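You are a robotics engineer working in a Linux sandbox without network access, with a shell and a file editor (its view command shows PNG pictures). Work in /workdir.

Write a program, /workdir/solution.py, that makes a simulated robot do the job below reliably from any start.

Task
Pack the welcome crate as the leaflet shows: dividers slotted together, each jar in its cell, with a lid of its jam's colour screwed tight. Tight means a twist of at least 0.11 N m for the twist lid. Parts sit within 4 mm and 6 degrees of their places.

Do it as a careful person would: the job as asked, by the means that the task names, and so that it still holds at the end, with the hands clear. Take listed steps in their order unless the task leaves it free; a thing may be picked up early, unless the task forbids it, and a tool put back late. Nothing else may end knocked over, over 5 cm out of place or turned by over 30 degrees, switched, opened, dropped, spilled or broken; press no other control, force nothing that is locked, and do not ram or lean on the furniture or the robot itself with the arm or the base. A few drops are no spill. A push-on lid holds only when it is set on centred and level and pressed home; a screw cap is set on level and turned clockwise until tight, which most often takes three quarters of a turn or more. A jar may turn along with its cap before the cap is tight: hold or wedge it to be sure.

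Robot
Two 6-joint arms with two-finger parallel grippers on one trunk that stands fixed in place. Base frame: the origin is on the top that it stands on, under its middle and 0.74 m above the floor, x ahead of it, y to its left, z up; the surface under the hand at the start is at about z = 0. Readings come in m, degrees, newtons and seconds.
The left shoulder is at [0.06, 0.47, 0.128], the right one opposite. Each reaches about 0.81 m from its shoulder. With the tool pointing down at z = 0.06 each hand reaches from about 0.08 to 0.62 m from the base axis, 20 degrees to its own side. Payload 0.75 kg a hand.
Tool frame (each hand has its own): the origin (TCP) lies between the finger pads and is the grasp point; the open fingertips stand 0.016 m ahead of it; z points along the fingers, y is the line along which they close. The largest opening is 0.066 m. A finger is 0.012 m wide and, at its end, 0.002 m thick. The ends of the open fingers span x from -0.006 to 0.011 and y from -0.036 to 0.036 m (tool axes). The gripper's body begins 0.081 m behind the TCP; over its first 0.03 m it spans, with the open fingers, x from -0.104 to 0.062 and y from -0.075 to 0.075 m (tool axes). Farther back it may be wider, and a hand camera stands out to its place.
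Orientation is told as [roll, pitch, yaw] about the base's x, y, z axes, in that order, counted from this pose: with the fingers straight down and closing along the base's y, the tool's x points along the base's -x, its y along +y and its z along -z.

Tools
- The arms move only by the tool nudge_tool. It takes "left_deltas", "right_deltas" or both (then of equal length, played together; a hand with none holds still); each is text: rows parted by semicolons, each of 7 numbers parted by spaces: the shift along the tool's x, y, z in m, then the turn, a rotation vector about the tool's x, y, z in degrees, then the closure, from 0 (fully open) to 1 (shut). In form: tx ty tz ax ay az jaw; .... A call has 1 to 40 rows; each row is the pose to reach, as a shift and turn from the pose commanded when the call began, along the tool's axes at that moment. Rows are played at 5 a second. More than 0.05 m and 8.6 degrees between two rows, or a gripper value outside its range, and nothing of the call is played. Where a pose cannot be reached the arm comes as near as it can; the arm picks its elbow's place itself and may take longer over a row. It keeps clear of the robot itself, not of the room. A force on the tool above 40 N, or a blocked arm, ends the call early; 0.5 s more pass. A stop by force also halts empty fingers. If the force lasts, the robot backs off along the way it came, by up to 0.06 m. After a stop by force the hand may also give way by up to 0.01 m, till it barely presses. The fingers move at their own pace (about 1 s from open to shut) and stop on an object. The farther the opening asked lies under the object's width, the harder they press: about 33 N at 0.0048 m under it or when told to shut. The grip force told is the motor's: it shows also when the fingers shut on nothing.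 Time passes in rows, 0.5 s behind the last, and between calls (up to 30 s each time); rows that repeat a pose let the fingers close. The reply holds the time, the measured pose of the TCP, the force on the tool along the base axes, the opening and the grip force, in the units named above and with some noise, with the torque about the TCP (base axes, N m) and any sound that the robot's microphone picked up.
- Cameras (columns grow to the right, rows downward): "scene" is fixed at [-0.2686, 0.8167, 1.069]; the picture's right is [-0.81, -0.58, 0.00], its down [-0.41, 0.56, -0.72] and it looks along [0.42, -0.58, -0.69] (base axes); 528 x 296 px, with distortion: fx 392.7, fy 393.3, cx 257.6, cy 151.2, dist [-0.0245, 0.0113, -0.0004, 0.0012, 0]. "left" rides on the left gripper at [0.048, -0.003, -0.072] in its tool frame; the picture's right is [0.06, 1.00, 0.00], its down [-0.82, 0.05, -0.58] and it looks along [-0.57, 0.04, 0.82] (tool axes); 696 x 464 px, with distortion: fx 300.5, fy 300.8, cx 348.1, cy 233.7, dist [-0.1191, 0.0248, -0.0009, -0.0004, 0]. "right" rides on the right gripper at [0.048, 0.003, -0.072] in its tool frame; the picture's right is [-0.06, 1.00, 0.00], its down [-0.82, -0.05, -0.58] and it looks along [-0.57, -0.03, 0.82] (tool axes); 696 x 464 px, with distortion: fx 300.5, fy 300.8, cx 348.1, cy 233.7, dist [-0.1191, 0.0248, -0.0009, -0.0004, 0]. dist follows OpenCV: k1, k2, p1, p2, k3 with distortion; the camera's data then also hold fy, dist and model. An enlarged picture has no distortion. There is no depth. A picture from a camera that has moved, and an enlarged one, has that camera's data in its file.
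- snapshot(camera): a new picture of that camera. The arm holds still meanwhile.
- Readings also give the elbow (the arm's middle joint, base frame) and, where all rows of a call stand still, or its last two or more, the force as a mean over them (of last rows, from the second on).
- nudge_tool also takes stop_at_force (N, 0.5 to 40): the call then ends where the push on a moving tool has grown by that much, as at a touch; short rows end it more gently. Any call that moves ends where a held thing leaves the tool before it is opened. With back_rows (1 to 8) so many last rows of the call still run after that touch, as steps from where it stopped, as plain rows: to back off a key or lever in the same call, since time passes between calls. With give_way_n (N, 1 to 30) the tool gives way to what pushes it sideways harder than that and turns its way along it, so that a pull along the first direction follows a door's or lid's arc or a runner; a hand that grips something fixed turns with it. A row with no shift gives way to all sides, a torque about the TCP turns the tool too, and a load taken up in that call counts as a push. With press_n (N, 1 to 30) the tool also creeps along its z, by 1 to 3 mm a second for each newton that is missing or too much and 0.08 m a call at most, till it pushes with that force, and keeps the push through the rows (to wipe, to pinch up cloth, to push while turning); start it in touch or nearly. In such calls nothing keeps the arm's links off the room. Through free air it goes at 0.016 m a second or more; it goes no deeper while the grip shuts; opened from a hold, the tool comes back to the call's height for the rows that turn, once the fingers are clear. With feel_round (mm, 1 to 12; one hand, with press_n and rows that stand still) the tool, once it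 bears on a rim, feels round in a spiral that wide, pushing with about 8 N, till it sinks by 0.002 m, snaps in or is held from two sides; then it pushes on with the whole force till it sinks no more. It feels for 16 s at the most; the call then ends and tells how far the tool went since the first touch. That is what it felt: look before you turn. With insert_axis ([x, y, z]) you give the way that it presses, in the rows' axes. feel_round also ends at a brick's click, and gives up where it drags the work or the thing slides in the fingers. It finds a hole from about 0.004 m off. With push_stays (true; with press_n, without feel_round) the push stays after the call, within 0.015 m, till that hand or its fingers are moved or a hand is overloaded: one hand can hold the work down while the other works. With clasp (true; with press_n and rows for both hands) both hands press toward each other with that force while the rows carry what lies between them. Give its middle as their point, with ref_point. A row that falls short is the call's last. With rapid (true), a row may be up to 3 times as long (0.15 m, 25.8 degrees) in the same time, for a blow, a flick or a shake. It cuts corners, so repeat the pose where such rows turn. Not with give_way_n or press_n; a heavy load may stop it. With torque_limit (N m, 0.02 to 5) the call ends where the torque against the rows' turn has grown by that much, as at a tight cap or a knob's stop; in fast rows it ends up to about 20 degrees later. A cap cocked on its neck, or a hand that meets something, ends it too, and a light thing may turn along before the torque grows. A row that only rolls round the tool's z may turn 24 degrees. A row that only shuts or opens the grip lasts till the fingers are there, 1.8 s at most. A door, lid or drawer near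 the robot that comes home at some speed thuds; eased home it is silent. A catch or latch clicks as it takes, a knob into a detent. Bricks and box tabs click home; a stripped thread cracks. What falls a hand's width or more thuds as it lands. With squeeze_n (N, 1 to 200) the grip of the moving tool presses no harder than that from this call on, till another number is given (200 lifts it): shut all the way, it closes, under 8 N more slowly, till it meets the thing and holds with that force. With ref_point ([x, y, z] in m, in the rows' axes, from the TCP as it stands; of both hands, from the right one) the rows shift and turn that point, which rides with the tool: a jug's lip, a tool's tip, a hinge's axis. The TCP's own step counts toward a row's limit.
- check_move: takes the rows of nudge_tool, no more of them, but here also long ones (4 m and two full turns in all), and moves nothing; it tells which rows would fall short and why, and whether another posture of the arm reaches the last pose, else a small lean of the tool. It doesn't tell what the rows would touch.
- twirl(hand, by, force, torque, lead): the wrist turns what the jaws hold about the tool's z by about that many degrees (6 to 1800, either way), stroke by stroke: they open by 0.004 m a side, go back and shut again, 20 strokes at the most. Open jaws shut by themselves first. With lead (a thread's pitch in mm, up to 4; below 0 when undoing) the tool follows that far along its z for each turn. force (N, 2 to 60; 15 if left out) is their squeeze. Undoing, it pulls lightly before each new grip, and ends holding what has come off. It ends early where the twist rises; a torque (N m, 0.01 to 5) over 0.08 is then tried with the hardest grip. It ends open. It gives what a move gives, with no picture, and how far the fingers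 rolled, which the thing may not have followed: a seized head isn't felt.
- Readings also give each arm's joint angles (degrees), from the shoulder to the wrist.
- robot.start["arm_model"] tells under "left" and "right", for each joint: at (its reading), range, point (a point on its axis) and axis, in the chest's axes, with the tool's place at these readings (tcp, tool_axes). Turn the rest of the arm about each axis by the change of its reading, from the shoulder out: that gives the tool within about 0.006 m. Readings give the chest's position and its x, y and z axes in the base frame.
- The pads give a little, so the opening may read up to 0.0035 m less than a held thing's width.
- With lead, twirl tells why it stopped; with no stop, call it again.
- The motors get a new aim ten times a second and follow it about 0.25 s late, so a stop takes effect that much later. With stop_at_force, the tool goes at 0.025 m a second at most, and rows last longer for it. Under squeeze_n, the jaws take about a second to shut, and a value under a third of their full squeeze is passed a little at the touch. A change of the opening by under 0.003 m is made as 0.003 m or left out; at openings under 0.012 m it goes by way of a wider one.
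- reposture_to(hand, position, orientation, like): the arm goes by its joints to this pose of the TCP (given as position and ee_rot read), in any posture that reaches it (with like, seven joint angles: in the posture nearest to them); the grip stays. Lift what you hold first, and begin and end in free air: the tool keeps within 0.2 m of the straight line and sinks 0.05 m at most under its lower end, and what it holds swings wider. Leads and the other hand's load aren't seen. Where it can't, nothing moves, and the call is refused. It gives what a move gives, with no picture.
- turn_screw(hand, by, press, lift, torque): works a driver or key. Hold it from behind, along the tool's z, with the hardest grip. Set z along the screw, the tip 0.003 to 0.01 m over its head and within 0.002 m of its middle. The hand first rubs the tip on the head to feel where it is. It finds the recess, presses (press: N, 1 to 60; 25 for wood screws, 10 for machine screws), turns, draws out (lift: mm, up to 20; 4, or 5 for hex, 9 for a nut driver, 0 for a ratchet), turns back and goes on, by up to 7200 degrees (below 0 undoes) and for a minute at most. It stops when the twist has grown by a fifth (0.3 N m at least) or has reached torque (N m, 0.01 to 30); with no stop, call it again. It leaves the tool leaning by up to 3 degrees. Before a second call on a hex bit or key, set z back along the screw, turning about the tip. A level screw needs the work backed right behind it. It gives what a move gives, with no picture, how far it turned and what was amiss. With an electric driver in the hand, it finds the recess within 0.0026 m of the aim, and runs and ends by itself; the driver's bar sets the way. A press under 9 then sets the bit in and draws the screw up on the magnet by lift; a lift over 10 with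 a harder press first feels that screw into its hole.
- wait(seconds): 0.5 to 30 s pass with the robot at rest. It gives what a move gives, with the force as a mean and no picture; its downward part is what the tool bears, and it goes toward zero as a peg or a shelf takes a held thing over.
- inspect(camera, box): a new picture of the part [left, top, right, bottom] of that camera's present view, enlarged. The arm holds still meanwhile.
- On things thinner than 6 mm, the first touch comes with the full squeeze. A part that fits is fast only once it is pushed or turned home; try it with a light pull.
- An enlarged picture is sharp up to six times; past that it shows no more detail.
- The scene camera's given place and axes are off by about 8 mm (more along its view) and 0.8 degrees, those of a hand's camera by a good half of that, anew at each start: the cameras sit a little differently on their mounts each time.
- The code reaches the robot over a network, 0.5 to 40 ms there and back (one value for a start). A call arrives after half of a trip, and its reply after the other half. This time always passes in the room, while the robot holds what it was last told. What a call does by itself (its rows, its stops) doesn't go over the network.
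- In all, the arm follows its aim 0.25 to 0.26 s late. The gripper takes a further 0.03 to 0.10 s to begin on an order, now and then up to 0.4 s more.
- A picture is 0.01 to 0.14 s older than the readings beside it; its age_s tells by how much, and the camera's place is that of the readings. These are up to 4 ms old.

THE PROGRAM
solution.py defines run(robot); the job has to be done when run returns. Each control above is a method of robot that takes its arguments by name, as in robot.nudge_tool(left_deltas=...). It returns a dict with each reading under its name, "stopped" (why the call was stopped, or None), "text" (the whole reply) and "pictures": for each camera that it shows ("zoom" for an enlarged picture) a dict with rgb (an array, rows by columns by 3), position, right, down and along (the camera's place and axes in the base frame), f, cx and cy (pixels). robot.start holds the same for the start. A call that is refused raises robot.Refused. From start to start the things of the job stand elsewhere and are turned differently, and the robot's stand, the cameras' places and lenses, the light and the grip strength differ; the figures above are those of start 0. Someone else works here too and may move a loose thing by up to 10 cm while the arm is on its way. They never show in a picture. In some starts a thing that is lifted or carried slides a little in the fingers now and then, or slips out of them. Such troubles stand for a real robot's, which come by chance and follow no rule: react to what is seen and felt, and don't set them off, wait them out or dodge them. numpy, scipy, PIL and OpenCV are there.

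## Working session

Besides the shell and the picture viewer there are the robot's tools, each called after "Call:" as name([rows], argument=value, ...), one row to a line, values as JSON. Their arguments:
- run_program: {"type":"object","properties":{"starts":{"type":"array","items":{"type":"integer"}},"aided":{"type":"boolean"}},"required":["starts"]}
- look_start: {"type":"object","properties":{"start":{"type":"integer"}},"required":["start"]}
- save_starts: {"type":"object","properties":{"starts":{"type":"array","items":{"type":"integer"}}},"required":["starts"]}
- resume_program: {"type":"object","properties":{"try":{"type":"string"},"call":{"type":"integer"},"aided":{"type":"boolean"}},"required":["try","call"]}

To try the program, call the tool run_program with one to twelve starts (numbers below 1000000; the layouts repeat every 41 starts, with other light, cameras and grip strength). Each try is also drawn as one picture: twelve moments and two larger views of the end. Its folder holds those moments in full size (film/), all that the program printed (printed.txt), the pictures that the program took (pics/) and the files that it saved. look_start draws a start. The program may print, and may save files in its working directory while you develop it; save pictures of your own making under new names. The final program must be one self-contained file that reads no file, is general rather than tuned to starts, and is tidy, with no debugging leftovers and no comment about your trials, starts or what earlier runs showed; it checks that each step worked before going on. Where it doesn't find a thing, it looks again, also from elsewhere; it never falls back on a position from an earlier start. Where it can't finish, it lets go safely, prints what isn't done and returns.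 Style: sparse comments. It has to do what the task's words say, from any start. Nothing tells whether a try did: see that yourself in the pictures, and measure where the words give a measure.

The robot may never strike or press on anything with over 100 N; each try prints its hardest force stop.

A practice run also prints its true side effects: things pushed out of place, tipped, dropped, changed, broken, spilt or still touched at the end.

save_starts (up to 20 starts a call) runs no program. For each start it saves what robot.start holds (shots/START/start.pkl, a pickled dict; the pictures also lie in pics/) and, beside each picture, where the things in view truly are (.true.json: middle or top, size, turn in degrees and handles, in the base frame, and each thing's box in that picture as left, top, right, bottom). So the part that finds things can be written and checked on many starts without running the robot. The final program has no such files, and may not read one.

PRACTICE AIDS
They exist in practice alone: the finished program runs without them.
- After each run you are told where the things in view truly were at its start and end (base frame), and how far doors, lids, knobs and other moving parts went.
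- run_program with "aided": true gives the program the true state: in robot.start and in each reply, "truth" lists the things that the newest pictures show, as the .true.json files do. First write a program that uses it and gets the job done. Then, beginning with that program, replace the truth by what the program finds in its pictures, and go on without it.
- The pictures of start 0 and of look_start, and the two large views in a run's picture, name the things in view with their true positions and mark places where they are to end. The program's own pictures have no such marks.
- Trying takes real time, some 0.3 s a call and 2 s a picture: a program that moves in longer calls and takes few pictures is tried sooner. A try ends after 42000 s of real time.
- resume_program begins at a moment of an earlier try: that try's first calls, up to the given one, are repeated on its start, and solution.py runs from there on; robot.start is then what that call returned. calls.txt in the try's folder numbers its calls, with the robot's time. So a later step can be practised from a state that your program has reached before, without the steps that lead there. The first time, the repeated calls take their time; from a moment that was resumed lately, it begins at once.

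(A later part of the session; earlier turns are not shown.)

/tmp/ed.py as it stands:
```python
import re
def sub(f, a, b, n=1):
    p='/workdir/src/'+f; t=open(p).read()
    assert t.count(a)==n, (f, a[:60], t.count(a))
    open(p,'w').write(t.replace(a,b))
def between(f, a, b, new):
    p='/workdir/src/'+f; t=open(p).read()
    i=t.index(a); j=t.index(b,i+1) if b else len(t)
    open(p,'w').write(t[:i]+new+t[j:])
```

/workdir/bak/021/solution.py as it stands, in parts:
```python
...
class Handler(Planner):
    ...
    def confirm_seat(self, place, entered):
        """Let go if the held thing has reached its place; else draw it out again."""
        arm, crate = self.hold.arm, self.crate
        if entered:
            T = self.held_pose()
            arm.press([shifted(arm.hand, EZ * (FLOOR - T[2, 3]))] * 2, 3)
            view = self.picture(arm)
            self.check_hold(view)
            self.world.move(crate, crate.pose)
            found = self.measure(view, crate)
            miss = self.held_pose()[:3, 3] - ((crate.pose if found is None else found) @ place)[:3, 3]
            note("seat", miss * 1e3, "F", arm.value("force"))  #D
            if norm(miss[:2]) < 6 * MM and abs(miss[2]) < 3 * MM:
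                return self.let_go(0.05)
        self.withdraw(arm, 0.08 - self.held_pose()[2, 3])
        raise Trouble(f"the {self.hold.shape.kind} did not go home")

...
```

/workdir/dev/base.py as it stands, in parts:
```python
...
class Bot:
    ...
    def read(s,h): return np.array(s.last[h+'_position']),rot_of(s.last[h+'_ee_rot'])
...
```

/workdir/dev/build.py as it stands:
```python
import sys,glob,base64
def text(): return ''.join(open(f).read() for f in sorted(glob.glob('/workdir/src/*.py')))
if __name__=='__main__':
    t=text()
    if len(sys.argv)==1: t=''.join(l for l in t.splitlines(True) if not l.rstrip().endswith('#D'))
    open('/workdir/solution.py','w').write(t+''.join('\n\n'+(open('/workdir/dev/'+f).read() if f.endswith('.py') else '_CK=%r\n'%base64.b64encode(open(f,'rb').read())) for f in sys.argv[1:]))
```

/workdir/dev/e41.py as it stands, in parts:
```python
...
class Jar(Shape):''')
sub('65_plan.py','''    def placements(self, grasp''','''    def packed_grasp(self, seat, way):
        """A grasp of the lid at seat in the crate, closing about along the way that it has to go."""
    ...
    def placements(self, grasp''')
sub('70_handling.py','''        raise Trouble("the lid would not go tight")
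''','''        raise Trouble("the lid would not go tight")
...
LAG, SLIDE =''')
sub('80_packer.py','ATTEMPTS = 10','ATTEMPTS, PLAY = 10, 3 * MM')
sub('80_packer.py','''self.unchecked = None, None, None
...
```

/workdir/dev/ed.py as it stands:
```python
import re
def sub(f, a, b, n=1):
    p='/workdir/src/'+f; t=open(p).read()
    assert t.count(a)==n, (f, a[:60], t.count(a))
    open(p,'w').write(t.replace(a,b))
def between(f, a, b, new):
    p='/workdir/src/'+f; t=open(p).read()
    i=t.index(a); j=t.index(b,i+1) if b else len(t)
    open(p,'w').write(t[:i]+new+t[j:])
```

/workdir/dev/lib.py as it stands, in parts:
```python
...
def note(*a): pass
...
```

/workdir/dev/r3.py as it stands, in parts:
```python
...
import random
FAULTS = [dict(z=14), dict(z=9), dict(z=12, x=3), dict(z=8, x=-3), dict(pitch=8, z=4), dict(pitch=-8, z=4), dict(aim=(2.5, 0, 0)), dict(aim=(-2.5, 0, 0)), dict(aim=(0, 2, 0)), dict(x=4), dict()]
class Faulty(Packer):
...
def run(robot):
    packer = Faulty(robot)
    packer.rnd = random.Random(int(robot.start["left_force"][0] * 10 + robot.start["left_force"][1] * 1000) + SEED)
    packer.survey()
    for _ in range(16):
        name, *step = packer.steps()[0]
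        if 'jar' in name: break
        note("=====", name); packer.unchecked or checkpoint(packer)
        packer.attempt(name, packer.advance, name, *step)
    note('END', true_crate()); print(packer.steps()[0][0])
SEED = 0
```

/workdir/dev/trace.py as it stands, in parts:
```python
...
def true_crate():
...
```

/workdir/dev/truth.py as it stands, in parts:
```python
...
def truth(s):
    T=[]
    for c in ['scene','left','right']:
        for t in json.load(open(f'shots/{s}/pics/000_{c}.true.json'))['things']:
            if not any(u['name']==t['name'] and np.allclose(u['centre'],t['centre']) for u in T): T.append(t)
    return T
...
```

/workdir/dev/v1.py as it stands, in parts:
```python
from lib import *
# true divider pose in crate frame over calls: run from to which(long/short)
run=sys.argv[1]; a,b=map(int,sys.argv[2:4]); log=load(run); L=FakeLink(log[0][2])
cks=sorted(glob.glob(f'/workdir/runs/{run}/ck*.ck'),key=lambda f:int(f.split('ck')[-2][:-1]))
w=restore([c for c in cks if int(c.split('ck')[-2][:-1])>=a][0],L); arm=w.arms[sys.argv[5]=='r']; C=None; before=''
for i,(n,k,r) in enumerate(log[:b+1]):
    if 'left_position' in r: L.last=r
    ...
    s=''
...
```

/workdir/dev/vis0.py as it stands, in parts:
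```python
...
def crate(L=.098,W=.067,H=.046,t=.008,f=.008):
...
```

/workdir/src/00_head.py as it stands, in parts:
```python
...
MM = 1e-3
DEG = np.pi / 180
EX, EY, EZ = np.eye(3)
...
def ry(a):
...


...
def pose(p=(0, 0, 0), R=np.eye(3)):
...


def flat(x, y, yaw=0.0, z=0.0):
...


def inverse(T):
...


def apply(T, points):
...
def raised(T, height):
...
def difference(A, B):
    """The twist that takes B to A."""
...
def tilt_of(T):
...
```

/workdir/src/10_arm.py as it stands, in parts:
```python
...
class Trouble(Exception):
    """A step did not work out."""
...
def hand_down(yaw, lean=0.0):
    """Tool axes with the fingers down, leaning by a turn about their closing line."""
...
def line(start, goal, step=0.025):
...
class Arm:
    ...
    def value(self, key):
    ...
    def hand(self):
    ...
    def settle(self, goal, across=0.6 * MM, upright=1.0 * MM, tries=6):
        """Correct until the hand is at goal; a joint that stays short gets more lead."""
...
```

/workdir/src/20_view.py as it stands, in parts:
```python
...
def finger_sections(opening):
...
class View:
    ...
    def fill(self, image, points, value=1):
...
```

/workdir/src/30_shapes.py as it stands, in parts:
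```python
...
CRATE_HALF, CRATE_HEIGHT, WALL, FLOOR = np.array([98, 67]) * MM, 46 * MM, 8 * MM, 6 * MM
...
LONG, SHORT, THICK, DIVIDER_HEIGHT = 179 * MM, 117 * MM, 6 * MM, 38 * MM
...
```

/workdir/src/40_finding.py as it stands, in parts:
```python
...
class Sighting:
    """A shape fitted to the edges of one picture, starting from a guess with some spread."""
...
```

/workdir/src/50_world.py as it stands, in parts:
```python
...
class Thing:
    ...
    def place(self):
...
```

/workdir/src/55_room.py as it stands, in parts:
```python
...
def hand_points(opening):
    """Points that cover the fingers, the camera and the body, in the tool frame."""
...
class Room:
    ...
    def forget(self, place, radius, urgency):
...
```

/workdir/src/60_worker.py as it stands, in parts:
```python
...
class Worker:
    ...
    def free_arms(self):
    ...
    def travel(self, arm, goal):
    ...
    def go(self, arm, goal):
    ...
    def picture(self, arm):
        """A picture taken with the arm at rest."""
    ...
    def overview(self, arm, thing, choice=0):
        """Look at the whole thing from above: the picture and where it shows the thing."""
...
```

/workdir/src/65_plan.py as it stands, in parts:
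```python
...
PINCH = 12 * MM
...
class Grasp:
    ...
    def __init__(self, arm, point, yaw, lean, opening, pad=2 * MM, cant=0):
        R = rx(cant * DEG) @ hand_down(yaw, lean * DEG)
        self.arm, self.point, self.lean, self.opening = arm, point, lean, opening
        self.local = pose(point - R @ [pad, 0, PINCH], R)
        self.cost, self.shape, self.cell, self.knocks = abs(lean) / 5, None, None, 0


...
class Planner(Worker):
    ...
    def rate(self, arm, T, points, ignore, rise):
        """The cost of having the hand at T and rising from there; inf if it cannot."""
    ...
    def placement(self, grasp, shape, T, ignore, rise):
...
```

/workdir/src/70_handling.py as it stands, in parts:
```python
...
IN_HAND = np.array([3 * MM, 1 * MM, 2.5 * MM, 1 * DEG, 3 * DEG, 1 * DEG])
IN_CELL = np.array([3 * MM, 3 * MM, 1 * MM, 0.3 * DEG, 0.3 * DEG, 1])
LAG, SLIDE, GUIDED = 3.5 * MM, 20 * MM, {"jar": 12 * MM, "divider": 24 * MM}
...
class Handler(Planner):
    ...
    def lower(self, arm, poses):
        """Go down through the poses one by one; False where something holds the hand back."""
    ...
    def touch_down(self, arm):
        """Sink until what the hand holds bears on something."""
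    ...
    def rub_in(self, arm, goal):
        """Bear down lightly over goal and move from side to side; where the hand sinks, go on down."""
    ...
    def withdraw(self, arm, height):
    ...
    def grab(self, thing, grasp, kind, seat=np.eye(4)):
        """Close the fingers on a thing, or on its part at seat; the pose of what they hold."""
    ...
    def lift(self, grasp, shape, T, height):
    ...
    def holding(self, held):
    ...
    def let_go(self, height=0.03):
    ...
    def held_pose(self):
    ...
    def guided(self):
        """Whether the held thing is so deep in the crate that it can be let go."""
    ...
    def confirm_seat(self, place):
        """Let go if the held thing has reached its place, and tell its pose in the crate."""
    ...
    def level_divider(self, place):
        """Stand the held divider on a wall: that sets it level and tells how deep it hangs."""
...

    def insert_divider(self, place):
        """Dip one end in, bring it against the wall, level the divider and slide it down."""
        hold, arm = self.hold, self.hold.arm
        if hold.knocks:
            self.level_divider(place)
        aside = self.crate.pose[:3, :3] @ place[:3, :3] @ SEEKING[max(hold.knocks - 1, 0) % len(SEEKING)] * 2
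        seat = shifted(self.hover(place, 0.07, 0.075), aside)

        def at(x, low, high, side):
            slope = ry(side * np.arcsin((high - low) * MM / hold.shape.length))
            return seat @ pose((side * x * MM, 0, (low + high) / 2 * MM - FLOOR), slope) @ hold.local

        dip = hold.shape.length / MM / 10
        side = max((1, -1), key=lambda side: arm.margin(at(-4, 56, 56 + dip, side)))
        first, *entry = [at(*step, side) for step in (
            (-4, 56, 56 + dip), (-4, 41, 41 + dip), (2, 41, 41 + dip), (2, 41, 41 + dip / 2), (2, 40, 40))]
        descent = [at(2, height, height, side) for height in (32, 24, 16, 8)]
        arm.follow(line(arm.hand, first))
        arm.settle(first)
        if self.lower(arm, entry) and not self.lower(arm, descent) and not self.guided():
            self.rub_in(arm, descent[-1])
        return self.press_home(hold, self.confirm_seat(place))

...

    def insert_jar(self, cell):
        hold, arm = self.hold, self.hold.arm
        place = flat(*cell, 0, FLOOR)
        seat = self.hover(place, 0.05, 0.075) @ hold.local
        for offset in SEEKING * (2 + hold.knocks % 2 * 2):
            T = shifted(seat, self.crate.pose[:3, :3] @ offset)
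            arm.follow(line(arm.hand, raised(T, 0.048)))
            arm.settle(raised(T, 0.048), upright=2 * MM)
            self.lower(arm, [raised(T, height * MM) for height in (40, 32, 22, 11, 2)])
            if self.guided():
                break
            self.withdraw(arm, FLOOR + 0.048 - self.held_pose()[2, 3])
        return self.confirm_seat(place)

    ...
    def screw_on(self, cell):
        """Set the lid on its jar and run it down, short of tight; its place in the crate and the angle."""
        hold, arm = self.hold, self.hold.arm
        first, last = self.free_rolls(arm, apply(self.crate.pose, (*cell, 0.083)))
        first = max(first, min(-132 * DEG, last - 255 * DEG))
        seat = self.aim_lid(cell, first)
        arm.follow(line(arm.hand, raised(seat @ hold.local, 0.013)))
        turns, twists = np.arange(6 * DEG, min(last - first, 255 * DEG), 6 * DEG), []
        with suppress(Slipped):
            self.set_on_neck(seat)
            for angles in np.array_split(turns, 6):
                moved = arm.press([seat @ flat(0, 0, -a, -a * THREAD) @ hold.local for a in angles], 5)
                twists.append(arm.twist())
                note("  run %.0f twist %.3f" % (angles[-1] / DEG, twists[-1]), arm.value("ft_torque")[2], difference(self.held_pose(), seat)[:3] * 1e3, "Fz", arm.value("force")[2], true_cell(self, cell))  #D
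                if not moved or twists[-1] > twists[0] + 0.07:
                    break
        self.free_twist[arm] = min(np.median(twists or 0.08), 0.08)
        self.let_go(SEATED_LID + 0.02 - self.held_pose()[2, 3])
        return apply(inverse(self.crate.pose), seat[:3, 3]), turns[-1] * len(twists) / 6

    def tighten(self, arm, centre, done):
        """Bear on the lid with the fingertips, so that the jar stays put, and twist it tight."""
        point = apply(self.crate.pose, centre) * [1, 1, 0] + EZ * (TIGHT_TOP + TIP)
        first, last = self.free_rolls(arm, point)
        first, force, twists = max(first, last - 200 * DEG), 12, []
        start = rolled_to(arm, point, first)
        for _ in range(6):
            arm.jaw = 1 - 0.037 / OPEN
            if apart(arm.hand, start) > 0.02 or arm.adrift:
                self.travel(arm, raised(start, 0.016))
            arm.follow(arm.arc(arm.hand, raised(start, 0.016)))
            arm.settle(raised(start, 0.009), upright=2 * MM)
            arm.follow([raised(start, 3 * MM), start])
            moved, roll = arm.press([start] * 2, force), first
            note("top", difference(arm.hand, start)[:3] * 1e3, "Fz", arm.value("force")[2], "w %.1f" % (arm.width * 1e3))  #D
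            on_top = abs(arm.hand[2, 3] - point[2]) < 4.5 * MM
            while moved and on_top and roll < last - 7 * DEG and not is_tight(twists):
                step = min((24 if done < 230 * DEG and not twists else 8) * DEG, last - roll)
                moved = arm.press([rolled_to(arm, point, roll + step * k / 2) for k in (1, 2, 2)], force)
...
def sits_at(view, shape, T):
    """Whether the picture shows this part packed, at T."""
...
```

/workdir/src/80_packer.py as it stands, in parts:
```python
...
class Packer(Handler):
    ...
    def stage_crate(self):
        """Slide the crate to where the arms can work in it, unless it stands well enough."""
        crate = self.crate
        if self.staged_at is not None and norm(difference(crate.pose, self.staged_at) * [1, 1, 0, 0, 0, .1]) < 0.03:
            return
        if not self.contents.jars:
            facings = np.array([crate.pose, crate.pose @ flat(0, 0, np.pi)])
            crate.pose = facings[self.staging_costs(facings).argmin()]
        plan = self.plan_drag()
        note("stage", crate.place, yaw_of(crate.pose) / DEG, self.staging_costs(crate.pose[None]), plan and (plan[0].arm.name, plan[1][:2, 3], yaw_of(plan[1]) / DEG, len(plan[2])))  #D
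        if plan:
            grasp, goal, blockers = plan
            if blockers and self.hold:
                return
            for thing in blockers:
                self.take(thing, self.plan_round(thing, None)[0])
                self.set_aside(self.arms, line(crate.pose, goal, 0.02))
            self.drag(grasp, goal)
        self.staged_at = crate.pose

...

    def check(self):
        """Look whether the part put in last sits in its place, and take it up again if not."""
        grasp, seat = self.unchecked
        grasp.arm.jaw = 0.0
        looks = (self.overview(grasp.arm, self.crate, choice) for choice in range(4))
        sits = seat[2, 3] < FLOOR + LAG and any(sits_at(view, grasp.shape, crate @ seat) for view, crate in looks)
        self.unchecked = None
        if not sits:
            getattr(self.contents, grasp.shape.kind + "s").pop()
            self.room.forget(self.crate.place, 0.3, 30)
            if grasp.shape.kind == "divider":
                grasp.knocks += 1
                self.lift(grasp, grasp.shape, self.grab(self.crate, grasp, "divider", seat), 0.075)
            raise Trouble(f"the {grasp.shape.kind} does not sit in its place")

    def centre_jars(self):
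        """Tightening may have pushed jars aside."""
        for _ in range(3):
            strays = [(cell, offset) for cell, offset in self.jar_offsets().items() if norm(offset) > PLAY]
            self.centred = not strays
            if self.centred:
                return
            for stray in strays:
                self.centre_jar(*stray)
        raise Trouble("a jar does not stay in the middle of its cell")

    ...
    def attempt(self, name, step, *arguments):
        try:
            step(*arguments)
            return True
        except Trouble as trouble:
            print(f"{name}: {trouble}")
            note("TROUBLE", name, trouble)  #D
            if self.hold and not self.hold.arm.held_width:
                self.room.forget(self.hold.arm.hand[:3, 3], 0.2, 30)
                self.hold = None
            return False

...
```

```bash
cd /workdir/dev && python - <<'E'
from ed import *
sub('65_plan.py','''        self.local = pose(point - R @ [pad, 0, PINCH], R)
''','''        self.local = self.planned = pose(point - R @ [pad, 0, PINCH], R)
''')
sub('70_handling.py','''IN_CELL = np.array''','''IN_PLANE = np.array([15 * MM, 0.3 * MM, 15 * MM, 0.1 * DEG, 15 * DEG, 0.1 * DEG])
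IN_CELL = np.array''')
between('70_handling.py','    def insert_divider','        aside = self.crate.pose','''    def show_divider(self):
        """Hold the divider up to the other hand's camera, to see how it lies in the fingers."""
        hold, arm, viewer = self.hold, self.hold.arm, self.free_arms()[0]
        self.travel(arm, self.placement(hold, hold.shape, flat(0.3, 0, 0, 0.13), (), 0) @ hold.local)
        self.parked.discard(viewer)
        viewer.jaw = 0.0
        self.go(viewer, pose((0.3, 0.2 * arm.side, 0.2), hand_down(-arm.side * np.pi / 2, 20 * DEG)))
        view, T = self.picture(viewer), self.held_pose()
        clear = view.fill(view.open.copy(), apply(arm.hand, finger_sections(0.012).reshape(-1, 3)), 0)
        best = max((Sighting(view, hold.shape, T, IN_PLANE, 8 * MM, T @ pose((x * MM, 0, 0), ry(pitch * DEG)), clear)
                    for x, pitch in product((0, -9, 9), (0, -7, 7))), key=lambda sighting: sighting.agrees)
        d = difference(best.pose, T); note("shown", best.agrees, best.seen, d[:3] * 1e3, d[4] / DEG, best.doubt[[0, 2]] * 1e3, "TRUE", [(np.subtract(t["centre"], apply(best.pose, EZ * 0.019)) * 1e3, t["tilt"], tilt_of(best.pose) / DEG) for t in truth("divider") if t["centre"][2] > 0.08])  #D
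        if best.agrees > 0.6:
            self.holding(inverse(arm.hand) @ best.pose)

    def insert_divider(self, place):
        """Dip one end in, bring it against the wall, level the divider and slide it down."""
        hold, arm = self.hold, self.hold.arm
        if hold.knocks:
            self.level_divider(place)
            self.show_divider()
''')
between('70_handling.py','        if self.lower(arm, entry) and not self.lower(arm, descent)','    def insert_jar','''        with suppress(Slipped):
            if self.lower(arm, entry) and not self.lower(arm, descent) and not self.guided():
                self.rub_in(arm, descent[-1])
            return self.confirm_seat(place)
        self.let_go(0.05)
        return place @ flat(0, 0, np.pi * (seat[:3, 0] @ (self.crate.pose @ place)[:3, 0] < 0))

    def press_home(self, grasp, seat):
        """Press on the middle of a divider with the shut fingers; its pose in the crate after that."""
        arm, R = grasp.arm, grasp.planned[:3, :3]
        tips = finger_sections(0)[:, 0].reshape(-1, 3) @ R.T
        for share in (0, 1 / 3, 1):
            spot = np.r_[grasp.point[:2] * share - tips[:, :2].mean(0), DIVIDER_HEIGHT - tips[:, 2].min()]
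            local = seat @ pose(spot, R)
            if np.isfinite(self.rate(arm, self.crate.pose @ local, hand_points(0), [self.crate], 0.045)):
                break
        arm.jaw = 0.0
        T = self.overview(arm, self.crate)[1] @ local
        arm.jaw = 1.0
        self.travel(arm, raised(T, 0.045))
        arm.settle(raised(T, 0.042), upright=2 * MM)
        if not self.lower(arm, line(raised(T, 0.042), T, 0.007)):
            self.rub_in(arm, T)
        self.touch_down(arm)
        height = arm.hand[2, 3] - T[2, 3]
        note("pressed", difference(arm.hand, T)[:3] * 1e3, "F", arm.value("force"), true_crate())  #D
        self.withdraw(arm, 0.025)
        return raised(seat, height * (height > LAG))

''')
between('80_packer.py','    def check(self):','    def centre_jars','''    def check(self):
        """Look whether the part put in last sits in its place, and take it up again if not."""
        grasp, seat = self.unchecked
        shape = grasp.shape
        if shape.kind == "divider":
            seat = self.press_home(grasp, seat)
        grasp.arm.jaw = 0.0
        looks = (self.overview(grasp.arm, self.crate, choice) for choice in range(4))
        sits = seat[2, 3] < FLOOR + LAG and any(sits_at(view, shape, crate @ seat) for view, crate in looks)
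        if not sits and shape.kind == "divider":
            grasp.local, grasp.knocks = grasp.planned, grasp.knocks + 1
            self.lift(grasp, shape, self.grab(self.crate, grasp, "divider", seat), 0.075)
        self.unchecked = None
        if not sits:
            getattr(self.contents, shape.kind + "s").pop()
            self.room.forget(self.crate.place, 0.3, 30)
            raise Trouble(f"the {shape.kind} does not sit in its place")

''')
E
grep -n "def confirm_seat" -A 18 ../src/70_handling.py
```

```text
224:    def confirm_seat(self, place):
225-        """Let go if the held thing has reached its place, and tell its pose in the crate."""
226-        hold, arm, crate = self.hold, self.hold.arm, self.crate
227-        if self.guided():
228-            self.touch_down(arm)
229-            view = self.picture(arm)
230-            self.world.move(crate, crate.pose)
231-            found = self.measure(view, crate)
232-            seat = inverse(crate.pose if found is None else found) @ self.held_pose()
233-            note("seat", (seat - place)[:3, 3] * 1e3, "F", arm.value("force"))  #D
234-            if apart(seat, place) < 8 * MM:
235-                self.let_go(0.05)
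236-                return place @ flat(0, 0, np.pi * (seat[:3, 0] @ place[:3, 0] < 0))
237-        hold.knocks += 1
238-        self.withdraw(arm, 0.08 - self.held_pose()[2, 3])
239-        raise Trouble(f"the {hold.shape.kind} did not go home")
240-
241-    def level_divider(self, place):
242-        """Stand the held divider on a wall: that sets it level and tells how deep it hangs."""
```

```bash
cd /workdir/dev && python - <<'E'
from ed import *
sub('70_handling.py','''"""Let go if the held thing has reached its place, and tell its pose in the crate."""''','''"""Let go if the held thing has reached its place."""''')
sub('70_handling.py','''                self.let_go(0.05)
                return place @ flat(0, 0, np.pi * (seat[:3, 0] @ place[:3, 0] < 0))
''','''                return self.let_go(0.05)
''')
between('70_handling.py','''        with suppress(Slipped):
            if self.lower(arm, entry)''','    def press_home','''        try:
            if self.lower(arm, entry) and not self.lower(arm, descent) and not self.guided():
                self.rub_in(arm, descent[-1])
            self.confirm_seat(place)
        except Slipped:
            self.let_go(0.05)
        return place @ flat(0, 0, np.pi * (seat[:3, 0] @ (self.crate.pose @ place)[:3, 0] < 0))

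''')
sub('70_handling.py','''        return self.confirm_seat(place)
''','''        self.confirm_seat(place)
        return place
''')
t=open('r3.py').read()
t=t.replace("FAULTS = [dict(z=14), dict(z=9), dict(z=12, x=3), dict(z=8, x=-3), dict(pitch=8, z=4), dict(pitch=-8, z=4), dict(aim=(2.5, 0, 0)), dict(aim=(-2.5, 0, 0)), dict(aim=(0, 2, 0)), dict(x=4), dict()]","FAULTS = [dict(z=14), dict(z=12, x=5), dict(z=8, x=-5), dict(pitch=8, z=4), dict(pitch=-8, z=4), dict(pitch=16, z=7), dict(pitch=-16, z=7), dict(x=7), dict(x=-7)]").replace('range(16)','range(20)').replace("        packer.attempt(name, packer.advance, name, *step)","        packer.attempt(name, packer.advance, name, *step)")
open('r3.py','w').write(t)
E
cd .. && python dev/build.py r3.py trace.py
```

```text
(no output)
```

Call:
run_program(starts=[28,502], aided=true)

```text
start 28: the program ran to its end; ended at 483 s after 184 calls; force stops 0; side effects: none; picture: runs/042_start28/film.png
truly, at the start (base frame, m): welcome crate middle [0.198, -0.127, 0.023], turned 17.0 degrees; long divider middle [0.465, -0.444, 0.027], turned -121.0 degrees; short divider middle [0.431, -0.423, 0.027], turned -121.0 degrees; short divider middle [0.396, -0.402, 0.027], turned -121.0 degrees; small damson jam jar middle [0.251, 0.014, 0.033], turned -79.0 degrees; small damson jam jar middle [0.374, -0.117, 0.033], turned -159.0 degrees; small gooseberry jam jar middle [0.549, 0.223, 0.033], turned 38.0 degrees; small gooseberry jam jar middle [0.226, 0.35, 0.033], turned -91.0 degrees; small marmalade jar middle [0.171, 0.141, 0.033], turned 90.0 degrees; small marmalade jar middle [0.393, 0.006, 0.033], turned 114.0 degrees; twist lid middle [0.224, -0.51, 0.006], turned 68.0 degrees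; twist lid middle [0.358, -0.554, 0.006], turned 115.0 degrees; twist lid middle [0.284, -0.275, 0.006], turned 114.0 degrees; twist lid middle [0.208, -0.319, 0.006], turned -167.0 degrees; twist lid middle [0.15, 0.037, 0.006], turned 119.0 degrees; twist lid middle [0.089, -0.299, 0.006], turned -94.0 degrees
truly, at the end (base frame, m): welcome crate middle [0.201, -0.127, 0.023], turned 16.0 degrees; long divider middle [0.188, -0.159, 0.031], turned -163.0 degrees; short divider middle [0.43, -0.423, 0.027], turned -121.0 degrees; short divider middle [0.396, -0.402, 0.027], turned -121.0 degrees; small damson jam jar middle [0.251, 0.014, 0.033], turned -79.0 degrees; small damson jam jar middle [0.374, -0.117, 0.033], turned -159.0 degrees; small gooseberry jam jar middle [0.549, 0.223, 0.033], turned 38.0 degrees; small gooseberry jam jar middle [0.226, 0.35, 0.033], turned -91.0 degrees; small marmalade jar middle [0.171, 0.141, 0.033], turned 90.0 degrees; small marmalade jar middle [0.393, 0.006, 0.033], turned 114.0 degrees; twist lid middle [0.224, -0.51, 0.006], turned 68.0 degrees; twist lid middle [0.358, -0.554, 0.006], turned 115.0 degrees; twist lid middle [0.284, -0.275, 0.006], turned 114.0 degrees; twist lid middle [0.208, -0.319, 0.006], turned -167.0 degrees; twist lid middle [0.15, 0.037, 0.006], turned 119.0 degrees; twist lid middle [0.089, -0.299, 0.006], turned -94.0 degrees
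long divider: the divider did not go home
long divider: it slipped out of the fingers
long divider: a divider has been dropped
long divider: a divider has been dropped
long divider: a divider has been dropped
long divider: a divider has been dropped
long divider: a divider has been dropped
long divider: a divider has been dropped
long divider: a divider has been dropped
long divider: a divider has been dropped
long divider: a divider has been dropped
long divider: a divider has been dropped
long divider: a divider has been dropped
long divider: a divider has been dropped
long divider: a divider has been dropped
long divider: a divider has been dropped
long divider: a divider has been dropped
long divider: a divider has been dropped
long divider: a divider has been dropped
long divider: a divider has been dropped
long divider

start 502: the program ran to its end; ended at 695 s after 426 calls; force stops 0; side effects: none; picture: runs/042_start502/film.png
truly, at the start (base frame, m): welcome crate middle [0.136, 0.2, 0.023], turned 125.0 degrees; long divider middle [0.442, -0.149, 0.027], turned -97.0 degrees; short divider middle [0.402, -0.145, 0.027], turned -97.0 degrees; short divider middle [0.362, -0.14, 0.027], turned -97.0 degrees; small damson jam jar middle [0.256, 0.532, 0.033], turned 101.0 degrees; small damson jam jar middle [0.164, 0.582, 0.033], turned -77.0 degrees; small gooseberry jam jar middle [0.451, 0.434, 0.033], turned -34.0 degrees; small gooseberry jam jar middle [0.403, 0.292, 0.033], turned 92.0 degrees; small marmalade jar middle [0.32, 0.338, 0.033], turned -123.0 degrees; small marmalade jar middle [0.503, 0.268, 0.033], turned -179.0 degrees; twist lid middle [0.242, -0.026, 0.006], turned 63.0 degrees; twist lid middle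 [0.125, 0.03, 0.006], turned 14.0 degrees; twist lid middle [0.157, -0.068, 0.006], turned -174.0 degrees; twist lid middle [0.38, 0.077, 0.006], turned -42.0 degrees; twist lid middle [0.369, 0.208, 0.006], turned -48.0 degrees; twist lid middle [0.484, 0.057, 0.006], turned -118.0 degrees
truly, at the end (base frame, m): welcome crate middle [0.19, 0.12, 0.023], turned 123.0 degrees; long divider middle [0.19, 0.119, 0.025], turned 123.0 degrees; short divider middle [0.173, 0.145, 0.025], turned -148.0 degrees; short divider middle [0.207, 0.093, 0.025], turned 33.0 degrees; small damson jam jar middle [0.256, 0.532, 0.033], turned 101.0 degrees; small damson jam jar middle [0.164, 0.582, 0.033], turned -77.0 degrees; small gooseberry jam jar middle [0.451, 0.434, 0.033], turned -34.0 degrees; small gooseberry jam jar middle [0.403, 0.292, 0.033], turned 92.0 degrees; small marmalade jar middle [0.32, 0.338, 0.033], turned -123.0 degrees; small marmalade jar middle [0.503, 0.268, 0.033], turned -179.0 degrees; twist lid middle [0.242, -0.026, 0.006], turned 63.0 degrees; twist lid middle [0.125, 0.03, 0.006], turned 14.0 degrees; twist lid middle [0.157, -0.068, 0.006], turned -174.0 degrees; twist lid middle [0.38, 0.077, 0.006], turned -42.0 degrees; twist lid middle [0.369, 0.208, 0.006], turned -48.0 degrees; twist lid middle [0.484, 0.057, 0.006], turned -118.0 degrees
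long divider: the divider did not go home
short divider: the divider did not go home
short divider: the right arm cannot get the divider to its place
short divider: the right arm cannot get the divider to its place
short divider: the right arm cannot get the divider to its place
damson jar
```

```bash
cd /workdir && cat > dev/f1.sh <<'E'
for d in runs/$1*; do echo "== $d"; grep -E "FAULT|no fault|TROUBLE|pressed|seat |rests|  rub|shown" $d/notes.txt | grep -v dropped | sed -e 's/.*  rub.*/rub/' -e 's/ F \[[^]]*\]//' -e 's/TROUBLE.*cannot get.*/CANNOT/' -e 's/TROUBLE.*slipped.*/SLIP/' -e 's/TROUBLE.*/T/' -e 's/\([0-9]\.[0-9][0-9]\)[0-9]*/\1/g' -e 's/der(-\?[01],-\?[01],25 y-\?[01])//' | cut -c1-170 | tr '\n' ' ' | tr -s ' '; echo; done
E
bash dev/f1.sh 042; cd dev;  python v1.py 042_start28 58 112 long r 2>&1 | cut -d' ' -f1,5- | tr -s ' '| cut -c1-130 | awk 'NR<70'
```

```text
== runs/042_start28
[45] FAULT {'z': 14} [0. 0. 0.02] 0 [73] T [74] SLIP 
== runs/042_start502
[82] FAULT {'z': 8, 'x': -5} [0. 0. 0.02] -20 rub rub rub rub [124] T [139] rests 11.08 [145] shown 0.85 0.91 [ 2.49 -0.3 -0.04] -0.28 [0.09 0.09] TRUE [(array([ 3.09, 5.19, -0.2 ]), 1, np.float64(0.14))] [170] seat [ 3.18 -0.45 0.72] rub [188] pressed [ 0.39 -1.39 1.26] TRUE [192] FAULT {'pitch': 8, 'z': 4} [0.03 0. 0.02] 20 [228] seat [0.06 0.64 2.98] [244] pressed [-0.81 -0.04 0.86] TRUE der(31,-0,25 y-1 t1) [248] FAULT {'x': 7} [-0.02 0. 0.02] 0 rub rub rub rub [284] T [300] rests -2.26 [305] shown 0.82 0.85 [-8.97 -0.34 0.94] -0.67 [0.1 0.11] TRUE [(array([ 1.05, 4.79, -0.95]), 0, np.float64(0.63))] [305] CANNOT [320] rests 2.00 [325] shown 0.91 0.86 [-1.31 -0.47 -0.41] -0.64 [0.1 0.12] TRUE [(array([ 1.08, 4.7 , -0.17]), 0, np.float64(0.65))] [325] CANNOT [342] rests 0.30 [347] shown 0.86 0.86 [ 0.19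 -0.05 0.37] 0.06 [0.1 0.11] TRUE [(array([0.98, 4.24, 0.03]), 0, np.float64(0.07))] [347] CANNOT [363] rests -0.20 [369] shown 0.86 0.86 [-0.26 -0.15 0.17] 0.17 [0.1 0.12] TRUE [(array([ 0.95, 4.05, -0.75]), 0, np.float64(0.21))] [400] seat [ 1.43 -0.09 0.63] [422] pressed [0.36 0.14 0.61] TRUE der(30,1,25 y-1) der(-32,0,25 y0 t1) 
59 -127.] tip [ 150. -384. 91.] div [ 162. -381. 77.] yaw 42 tilt 1 z [58. 96.] F [ 2. -1. -9.]
60 -127.] tip [ -6. -1. 100.] div [ 1. -0. 80.] yaw -0 tilt 0 z [61. 99.] F [1. 1. 6.]
63 -127.] tip [ -6. -27. 188.] div [ 0. -26. 167.] yaw -1 tilt 0 z [148. 187.] F [5. 7. 2.]
66 -127.] tip [ -5. -2. 101.] div [ 1. -0. 81.] yaw -0 tilt 0 z [ 62. 100.] F [1. 1. 6.]
67 -127.] tip [-8. -0. 85.] div [-4. 0. 64.] yaw -0 tilt 6 z [37. 92.] F [-10. -9. -3.]
68 -127.] tip [-7. -1. 70.] div [-4. 0. 50.] yaw -1 tilt 10 z [16. 84.] F [2. 1. 7.]
69 -126.] tip [-4. -1. 69.] div [-1. 0. 49.] yaw -1 tilt 11 z [13. 85.] F [ -9. -10. -2.]
70 -126.] tip [-4. -1. 66.] div [-2. -0. 45.] yaw -0 tilt 13 z [ 7. 84.] F [12. 11. 0.]
71 -126.] tip [-5. -1. 64.] div [-2. 1. 45.] yaw -0 tilt 13 z [ 6. 84.] F [10. 9. 5.]
73 -127.] tip [ -4. 0. 100.] div [-3. 2. 80.] yaw 1 tilt 13 z [ 41. 119.] F [ 0. -1. -9.]
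74 -127.] tip [-10. -63. 147.] div [-21. -27. 31.] yaw 1 tilt 90 z [ 6. 57.] F [3. 4. 3.]
```

```bash
cd /workdir/dev && grep -l "grab divider left" ../runs/0[23]*/notes.txt | tr '\n' ' '; python - <<'E'
from ed import *
sub('80_packer.py','''        if not self.contents.jars:
            facings''','''        if not self.contents.jars and len(self.contents.dividers) != 2:
            facings''')
sub('80_packer.py','''        except Trouble as trouble:
            print(f"{name}: {trouble}")
            note("TROUBLE", name, trouble)  #D
''','''        except (Trouble, ValueError, cv2.error) as trouble:
            print(f"{name}: {trouble}")
            note("TROUBLE", name, trouble, "" if isinstance(trouble, Trouble) else traceback.format_exc())  #D
            self.staged_at = None
''')
t=open('r3.py').read().replace('SEED = 0','SEED = 1').replace('dict(z=14), ','').replace("        packer.attempt(name, packer.advance, name, *step)","        packer.attempt(name, packer.advance, name, *step)\n        if len(packer.stock.holds) + len(packer.contents.dividers) + bool(packer.hold) < 3: break"); open('r3.py','w').write(t)
E
cd .. && python dev/build.py r3.py trace.py
```

```text
../runs/022_start38/notes.txt 
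```

Call:
run_program(starts=[79,71,503,535], aided=true)

```text
start 79: the program ran to its end; ended at 471 s after 349 calls; force stops 0; side effects: none; picture: runs/043_start79/film.png
truly, at the start (base frame, m): welcome crate middle [0.235, 0.154, 0.023], turned 28.0 degrees; long divider middle [0.398, -0.025, 0.027], turned -89.0 degrees; short divider middle [0.358, -0.026, 0.027], turned -89.0 degrees; short divider middle [0.318, -0.026, 0.027], turned -89.0 degrees; small damson jam jar middle [0.512, 0.4, 0.033], turned 75.0 degrees; small damson jam jar middle [0.273, 0.456, 0.033], turned 48.0 degrees; small gooseberry jam jar middle [0.367, 0.401, 0.033], turned 45.0 degrees; small marmalade jar middle [0.458, 0.189, 0.033], turned 24.0 degrees; small marmalade jar middle [0.266, 0.338, 0.033], turned 151.0 degrees; twist lid middle [0.073, 0.092, 0.006], turned 11.0 degrees; twist lid middle [0.546, -0.087, 0.006], turned 56.0 degrees; twist lid middle [0.453, -0.172, 0.006], turned -169.0 degrees; twist lid middle [0.274, -0.224, 0.006], turned -93.0 degrees; twist lid middle [0.286, -0.369, 0.006], turned -50.0 degrees; twist lid middle [0.089, -0.226, 0.006], turned -8.0 degrees; divider stand middle [0.358, -0.026, 0.01], turned -89.0 degrees
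truly, at the end (base frame, m): welcome crate middle [0.204, 0.066, 0.023], turned 89.0 degrees; long divider middle [0.204, 0.066, 0.025], turned -91.0 degrees; short divider middle [0.204, 0.097, 0.025], turned -3.0 degrees; short divider middle [0.204, 0.035, 0.025], turned 0.0 degrees; small damson jam jar middle [0.512, 0.4, 0.033], turned 75.0 degrees; small damson jam jar middle [0.273, 0.456, 0.033], turned 48.0 degrees; small gooseberry jam jar middle [0.367, 0.401, 0.033], turned 45.0 degrees; small gooseberry jam jar middle [0.137, 0.334, 0.033], turned -171.0 degrees; small marmalade jar middle [0.458, 0.189, 0.033], turned 24.0 degrees; small marmalade jar middle [0.266, 0.338, 0.033], turned 151.0 degrees; twist lid middle [0.073, 0.092, 0.006], turned 11.0 degrees; twist lid middle [0.546, -0.087, 0.006], turned 56.0 degrees; twist lid middle [0.453, -0.172, 0.006], turned -169.0 degrees; twist lid middle [0.274, -0.224, 0.006], turned -93.0 degrees; twist lid middle [0.286, -0.369, 0.006], turned -50.0 degrees; twist lid middle [0.089, -0.226, 0.006], turned -8.0 degrees
checking the last part: the divider does not sit in its place
damson jar

start 71: the program ran to its end; ended at 754 s after 503 calls; force stops 0; side effects: none; picture: runs/043_start71/film.png
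truly, at the start (base frame, m): welcome crate middle [0.343, -0.052, 0.023], turned -179.0 degrees; long divider middle [0.594, -0.225, 0.027], turned -63.0 degrees; short divider middle [0.558, -0.243, 0.027], turned -63.0 degrees; small damson jam jar middle [0.167, -0.14, 0.033], turned -133.0 degrees; small damson jam jar middle [0.259, 0.284, 0.033], turned -160.0 degrees; small gooseberry jam jar middle [0.173, -0.013, 0.033], turned -50.0 degrees; small gooseberry jam jar middle [0.377, 0.173, 0.033], turned 21.0 degrees; small marmalade jar middle [0.445, 0.263, 0.033], turned 97.0 degrees; small marmalade jar middle [0.166, 0.161, 0.033], turned -12.0 degrees; twist lid middle [0.333, -0.391, 0.006], turned -66.0 degrees; twist lid middle [0.272, -0.304, 0.006], turned -133.0 degrees; twist lid middle [0.422, -0.45, 0.006], turned -59.0 degrees; twist lid middle [0.334, -0.21, 0.006], turned 27.0 degrees; twist lid middle [0.129, -0.267, 0.006], turned -71.0 degrees; twist lid middle [0.235, -0.472, 0.006], turned 100.0 degrees; welcome crate leaflet middle [0.636, 0.139, 0.133], turned -93.0 degrees
truly, at the end (base frame, m): welcome crate middle [0.336, -0.059, 0.023], turned -179.0 degrees; long divider middle [0.336, -0.058, 0.025], turned -179.0 degrees; short divider middle [0.367, -0.058, 0.025], turned 91.0 degrees; short divider middle [0.305, -0.059, 0.025], turned -90.0 degrees; small damson jam jar middle [0.167, -0.14, 0.033], turned -133.0 degrees; small damson jam jar middle [0.259, 0.284, 0.033], turned -160.0 degrees; small gooseberry jam jar middle [0.173, -0.013, 0.033], turned -50.0 degrees; small gooseberry jam jar middle [0.377, 0.173, 0.033], turned 21.0 degrees; small marmalade jar middle [0.445, 0.263, 0.033], turned 97.0 degrees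; small marmalade jar middle [0.166, 0.161, 0.033], turned -12.0 degrees; twist lid middle [0.333, -0.391, 0.006], turned -66.0 degrees; twist lid middle [0.272, -0.304, 0.006], turned -133.0 degrees; twist lid middle [0.422, -0.45, 0.006], turned -59.0 degrees; twist lid middle [0.334, -0.21, 0.006], turned 27.0 degrees; twist lid middle [0.129, -0.267, 0.006], turned -71.0 degrees; twist lid middle [0.235, -0.472, 0.006], turned 100.0 degrees
long divider: the divider did not go home
checking the last part: the divider does not sit in its place
checking the last part: the divider does not sit in its place
checking the last part: the divider does not sit in its place
damson jar

start 503: the program ran to its end; ended at 569 s after 350 calls; force stops 0; side effects: none; picture: runs/043_start503/film.png
truly, at the start (base frame, m): welcome crate middle [0.218, -0.164, 0.023], turned 41.0 degrees; long divider middle [0.465, -0.384, 0.027], turned -65.0 degrees; short divider middle [0.429, -0.401, 0.027], turned -65.0 degrees; short divider middle [0.393, -0.418, 0.027], turned -65.0 degrees; small damson jam jar middle [0.444, 0.115, 0.033], turned -66.0 degrees; small damson jam jar middle [0.192, 0.333, 0.033], turned 118.0 degrees; small gooseberry jam jar middle [0.367, 0.249, 0.033], turned 23.0 degrees; small gooseberry jam jar middle [0.207, 0.208, 0.033], turned -173.0 degrees; small marmalade jar middle [0.468, -0.078, 0.033], turned -141.0 degrees; small marmalade jar middle [0.356, 0.113, 0.033], turned 11.0 degrees; twist lid middle [0.209, -0.624, 0.006], turned 138.0 degrees; twist lid middle [0.283, -0.534, 0.006], turned 33.0 degrees; twist lid middle [0.577, -0.472, 0.006], turned -129.0 degrees; twist lid middle [0.034, -0.337,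 0.006], turned -36.0 degrees; twist lid middle [0.314, -0.406, 0.006], turned 11.0 degrees; twist lid middle [0.39, -0.17, 0.006], turned -116.0 degrees
truly, at the end (base frame, m): welcome crate middle [0.247, -0.066, 0.023], turned 41.0 degrees; long divider middle [0.246, -0.066, 0.025], turned -139.0 degrees; short divider middle [0.27, -0.046, 0.025], turned -49.0 degrees; short divider middle [0.223, -0.086, 0.025], turned -49.0 degrees; small damson jam jar middle [0.444, 0.115, 0.033], turned -66.0 degrees; small damson jam jar middle [0.192, 0.333, 0.033], turned 118.0 degrees; small gooseberry jam jar middle [0.367, 0.249, 0.033], turned 23.0 degrees; small gooseberry jam jar middle [0.207, 0.208, 0.033], turned -173.0 degrees; small marmalade jar middle [0.468, -0.078, 0.033], turned -141.0 degrees; small marmalade jar middle [0.356, 0.113, 0.033], turned 11.0 degrees; twist lid middle [0.209, -0.624, 0.006], turned 138.0 degrees; twist lid middle [0.283, -0.534, 0.006], turned 33.0 degrees; twist lid middle [0.577, -0.472, 0.006], turned -129.0 degrees; twist lid middle [0.034, -0.337, 0.006], turned -36.0 degrees; twist lid middle [0.314, -0.406, 0.006], turned 11.0 degrees; twist lid middle [0.39, -0.17, 0.006], turned -116.0 degrees
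long divider: the divider did not go home
short divider: the divider did not go home
short divider: the divider did not go home
damson jar

start 535: the program ran to its end; ended at 637 s after 421 calls; force stops 0; side effects: none; picture: runs/043_start535/film.png
truly, at the start (base frame, m): welcome crate middle [0.387, -0.037, 0.023], turned -72.0 degrees; long divider middle [0.518, -0.492, 0.027], turned -97.0 degrees; short divider middle [0.479, -0.487, 0.027], turned -97.0 degrees; short divider middle [0.439, -0.482, 0.027], turned -97.0 degrees; small damson jam jar middle [0.243, 0.012, 0.033], turned -8.0 degrees; small damson jam jar middle [0.08, -0.078, 0.033], turned 113.0 degrees; small gooseberry jam jar middle [0.305, 0.221, 0.033], turned -172.0 degrees; small gooseberry jam jar middle [0.091, 0.197, 0.033], turned -155.0 degrees; small marmalade jar middle [0.464, 0.309, 0.033], turned -139.0 degrees; small marmalade jar middle [0.204, 0.099, 0.033], turned -13.0 degrees; twist lid middle [0.221, -0.481, 0.006], turned -132.0 degrees; twist lid middle [0.163, -0.296, 0.006], turned 49.0 degrees; twist lid middle [0.246, -0.247, 0.006], turned 170.0 degrees; twist lid middle [0.233, -0.375, 0.006], turned -87.0 degrees; twist lid middle [0.302, -0.323, 0.006], turned -96.0 degrees; twist lid middle [0.471, -0.203, 0.006], turned 51.0 degrees
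truly, at the end (base frame, m): welcome crate middle [0.375, -0.053, 0.023], turned -73.0 degrees; long divider middle [0.375, -0.053, 0.025], turned 107.0 degrees; short divider middle [0.384, -0.082, 0.025], turned 17.0 degrees; short divider middle [0.366, -0.024, 0.025], turned -164.0 degrees; small damson jam jar middle [0.243, 0.012, 0.033], turned -8.0 degrees; small damson jam jar middle [0.08, -0.078, 0.033], turned 113.0 degrees; small gooseberry jam jar middle [0.305, 0.221, 0.033], turned -172.0 degrees; small gooseberry jam jar middle [0.091, 0.197, 0.033], turned -155.0 degrees; small marmalade jar middle [0.464, 0.309, 0.033], turned -139.0 degrees; small marmalade jar middle [0.204, 0.099, 0.033], turned -13.0 degrees; twist lid middle [0.221, -0.481, 0.006], turned -132.0 degrees; twist lid middle [0.163, -0.296, 0.006], turned 49.0 degrees; twist lid middle [0.246, -0.247, 0.006], turned 170.0 degrees; twist lid middle [0.233, -0.375, 0.006], turned -87.0 degrees; twist lid middle [0.302, -0.323, 0.006], turned -96.0 degrees; twist lid middle [0.471, -0.203, 0.006], turned 51.0 degrees
long divider: the divider did not go home
short divider: the divider did not go home
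short divider: the divider did not go home
short divider: the divider did not go home
damson jar
```

```bash
cd /workdir && bash dev/f1.sh 043
```

```text
== runs/043_start503
[67] FAULT {'pitch': 8, 'z': 4} [0. 0. 0.02] 0 rub rub rub rub [102] T [115] rests 3.63 [120] shown 0.85 0.91 [ 0.64 -0.28 0.77] 0.04 [0.1 0.09] TRUE [(array([ 3.79, -0.27, -1.13]), 0, np.float64(0.25))] [145] seat [5.14 0.15 0.6 ] [160] pressed [0.07 0.06 0.77] TRUE [164] FAULT {'pitch': 16, 'z': 7} [0.02 0. 0.02] 0 rub rub rub rub [197] T [207] rests 25.72 [212] shown 0.78 0.86 [ -7.22 -0.47 -10.18] 15.46 [0.11 0.14] TRUE [(array([ 4.3 , 0.09, -0.39]), 15, np.float64(15.44))] [233] seat [0.58 3.45 1.47] [249] pressed [0.91 1.26 0.95] TRUE der(30,-0,25 y1 t1) [253] FAULT {'pitch': 8, 'z': 4} [0.02 0. 0.02] 0 rub rub rub rub [290] T [303] rests 3.79 [309] shown 0.70 0.88 [-1. -0.44 -0.03] 1.43 [0.1 0.13] TRUE [(array([ 4.42, -0.2 , -0.05]), 0, np.float64(1.40))] [331] seat [ 0.23 1.39 10.88] [346] pressed [-0.09 0.66 0.96] TRUE der(30,0,25 y0) der(-31,1,25 y0) 
== runs/043_start535
[46] FAULT {'pitch': -16, 'z': 7} [0. 0. 0.02] 0 rub rub rub rub [87] T [100] rests 6.75 [105] shown 0.73 0.93 [ 1.44 -0.31 -4.54] 0.82 [0.1 0.1] TRUE [(array([ 2.53, 1.76, -0.9 ]), 1, np.float64(0.79))] [133] seat [-4.24 0.55 0.32] [154] pressed [-0.22 -0.49 0.82] TRUE der(1,-0,25 y0 t1) [158] FAULT {'pitch': -16, 'z': 7} [-0.02 0. 0.02] 0 rub rub rub rub [201] T [216] rests 7.13 [222] shown 0.81 0.89 [-1.25 -0.43 -0.97] 1.97 [0.1 0.12] TRUE [(array([ 2.05, 1.8 , -0.67]), 2, np.float64(1.94))] [247] seat [ 0.25 -0.05 0.74] [265] pressed [-0.15 -0.17 0.58] TRUE der(30,-1,25 y0) [269] FAULT {'pitch': -16, 'z': 7} [-0.02 0. 0.02] 0 rub rub rub rub [305] T [319] rests 5.92 [324] shown 0.79 0.89 [-0.66 -0.75 -0.13] 0.38 [0.1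 0.12] TRUE [(array([1.77, 1.82, 0.08]), 1, np.float64(0.49))] rub rub rub rub [351] T [365] rests 3.69 [370] shown 0.83 0.89 [ 3.37 -0.23 7.07] -6.74 [0.1 0.11] TRUE [(array([ 2.13, 2.26, -0.84]), 7, np.float64(6.74))] [395] seat [0.12 0.7 0.03] [416] pressed [0.02 1.15 0.78] TRUE der(30,0,25 y0) der(-31,0,25 y-1 t1) 
== runs/043_start71
[45] FAULT {'pitch': 16, 'z': 7} [0. 0. 0.02] 0 rub rub rub rub [84] T [98] rests 6.32 [103] shown 0.90 0.92 [-1.1 -0.17 -0.97] -0.08 [0.1 0.09] TRUE [(array([ 1.68, -0.41, -0.11]), 3, np.float64(0.25))] [129] seat [ 5.77 -0.41 -0.81] [148] pressed [-0.17 1.15 0.98] TRUE der(-1,0,25 y0 t2) [152] FAULT {'pitch': -16, 'z': 7} [0.02 0. 0.02] 0 rub rub [192] seat [ 0.11 2.82 21.49] rub rub rub rub [212] pressed [ 0.45 1.01 23.51] TRUE der(-31,2,46 y1 t19) [227] T [239] rests 18.55 [245] shown 0.54 0.90 [-2.61 -0.22 13.41] -16.17 [0.39 0.18] TRUE [(array([10.5 , -0.16, 3.23]), 17, np.float64(16.08))] [265] seat [-0.97 -0.07 4.41] rub rub rub rub [284] pressed [ 0.5 -0.55 24.15] TRUE der(-31,-1,46 y0 t19) [300] T [313] rests 21.97 [318] shown 0.88 0.89 [-7.97 -0.08 -1. ] 17.86 [0.1 0.12] TRUE [(array([ 1.11, -0.01, -0.47]), 19, np.float64(17.83))] [338] seat [-0.29 2.14 12.87] [352] pressed [0.42 1.03 0.75] TRUE der(-30,0,25 y1) [356] FAULT {'x': 7} [0.02 0. 0.02] 0 [397] seat [-0.69 -1.57 9.8 ] rub rub rub rub [417] pressed [-0.31 2.56 22.67] TRUE der(-1,0,25 y0 t1) der(-31,1,25 y0) der(30,3,47 y-1 t19) [436] T [450] rests 13.56 [456] shown 0.92 0.89 [ 6.15 -0.72 9.75] -9.01 [0.1 0.11] TRUE [(array([ 1.12, 0.21, -0.2 ]), 9, np.float64(8.93))] [479] seat [-0.35 1.02 8.75] [499] pressed [0.03 0.41 1.06] TRUE der(-31,-0,25 y0) der(31,-1,25 y-1) 
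== runs/043_start79
[85] FAULT {'x': 7} [0. 0. 0.02] 0 [130] seat [ 0.9 2.28 21.46] rub rub rub rub [150] pressed [-0.24 -1.68 20.04] TRUE der(6,-2,45 y0 t14) [165] T [179] rests 0.34 [184] shown 0.86 0.90 [ 6.36 -0.67 1.77] -0.43 [0.1 0.1] TRUE [(array([ 4.99, 0.43, -0.99]), 1, np.float64(0.51))] [211] seat [4.61 0.77 0.83] [228] pressed [0.13 0.17 0.44] TRUE [232] FAULT {'z': 12, 'x': 5} [-0.02 0. 0.02] 0 [271] seat [ 1.36 -2.81 11.12] [289] pressed [-0.43 0.23 0.82] TRUE der(30,-1,25 y-3) [293] FAULT {'pitch': -8, 'z': 4} [-0.02 0. 0.02] 0 [331] seat [-0.48 1.61 3.42] [345] pressed [-0.89 0.44 0.86] TRUE der(31,1,25 y-2 t1) der(-31,-1,25 y1 t2) 
```

```bash
cd /workdir/dev && python - <<'E'
from ed import *
between('70_handling.py','        view, T = self.picture(viewer), self.held_pose()','        d = difference(best.pose, T)','''        view, T = self.picture(viewer), arm.hand @ inverse(hold.planned)
        clear = view.fill(view.open.copy(), apply(arm.hand, finger_sections(0.012).reshape(-1, 3)), 0)
        starts = [T @ pose(hold.point, ry(pitch * DEG)) @ pose(np.array([x, 0, z]) * MM - hold.point)
                  for x, z, pitch in product((-5, 5), (-3, -12), range(-18, 19, 9))]
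        best = max((Sighting(view, hold.shape, T, IN_PLANE, 8 * MM, start, clear) for start in starts),
                   key=lambda sighting: sighting.agrees)
''')
E
cd .. && python dev/build.py trace.py
mkdir -p bak/044 && cp src/* bak/044/
```

```text
(no output)
```

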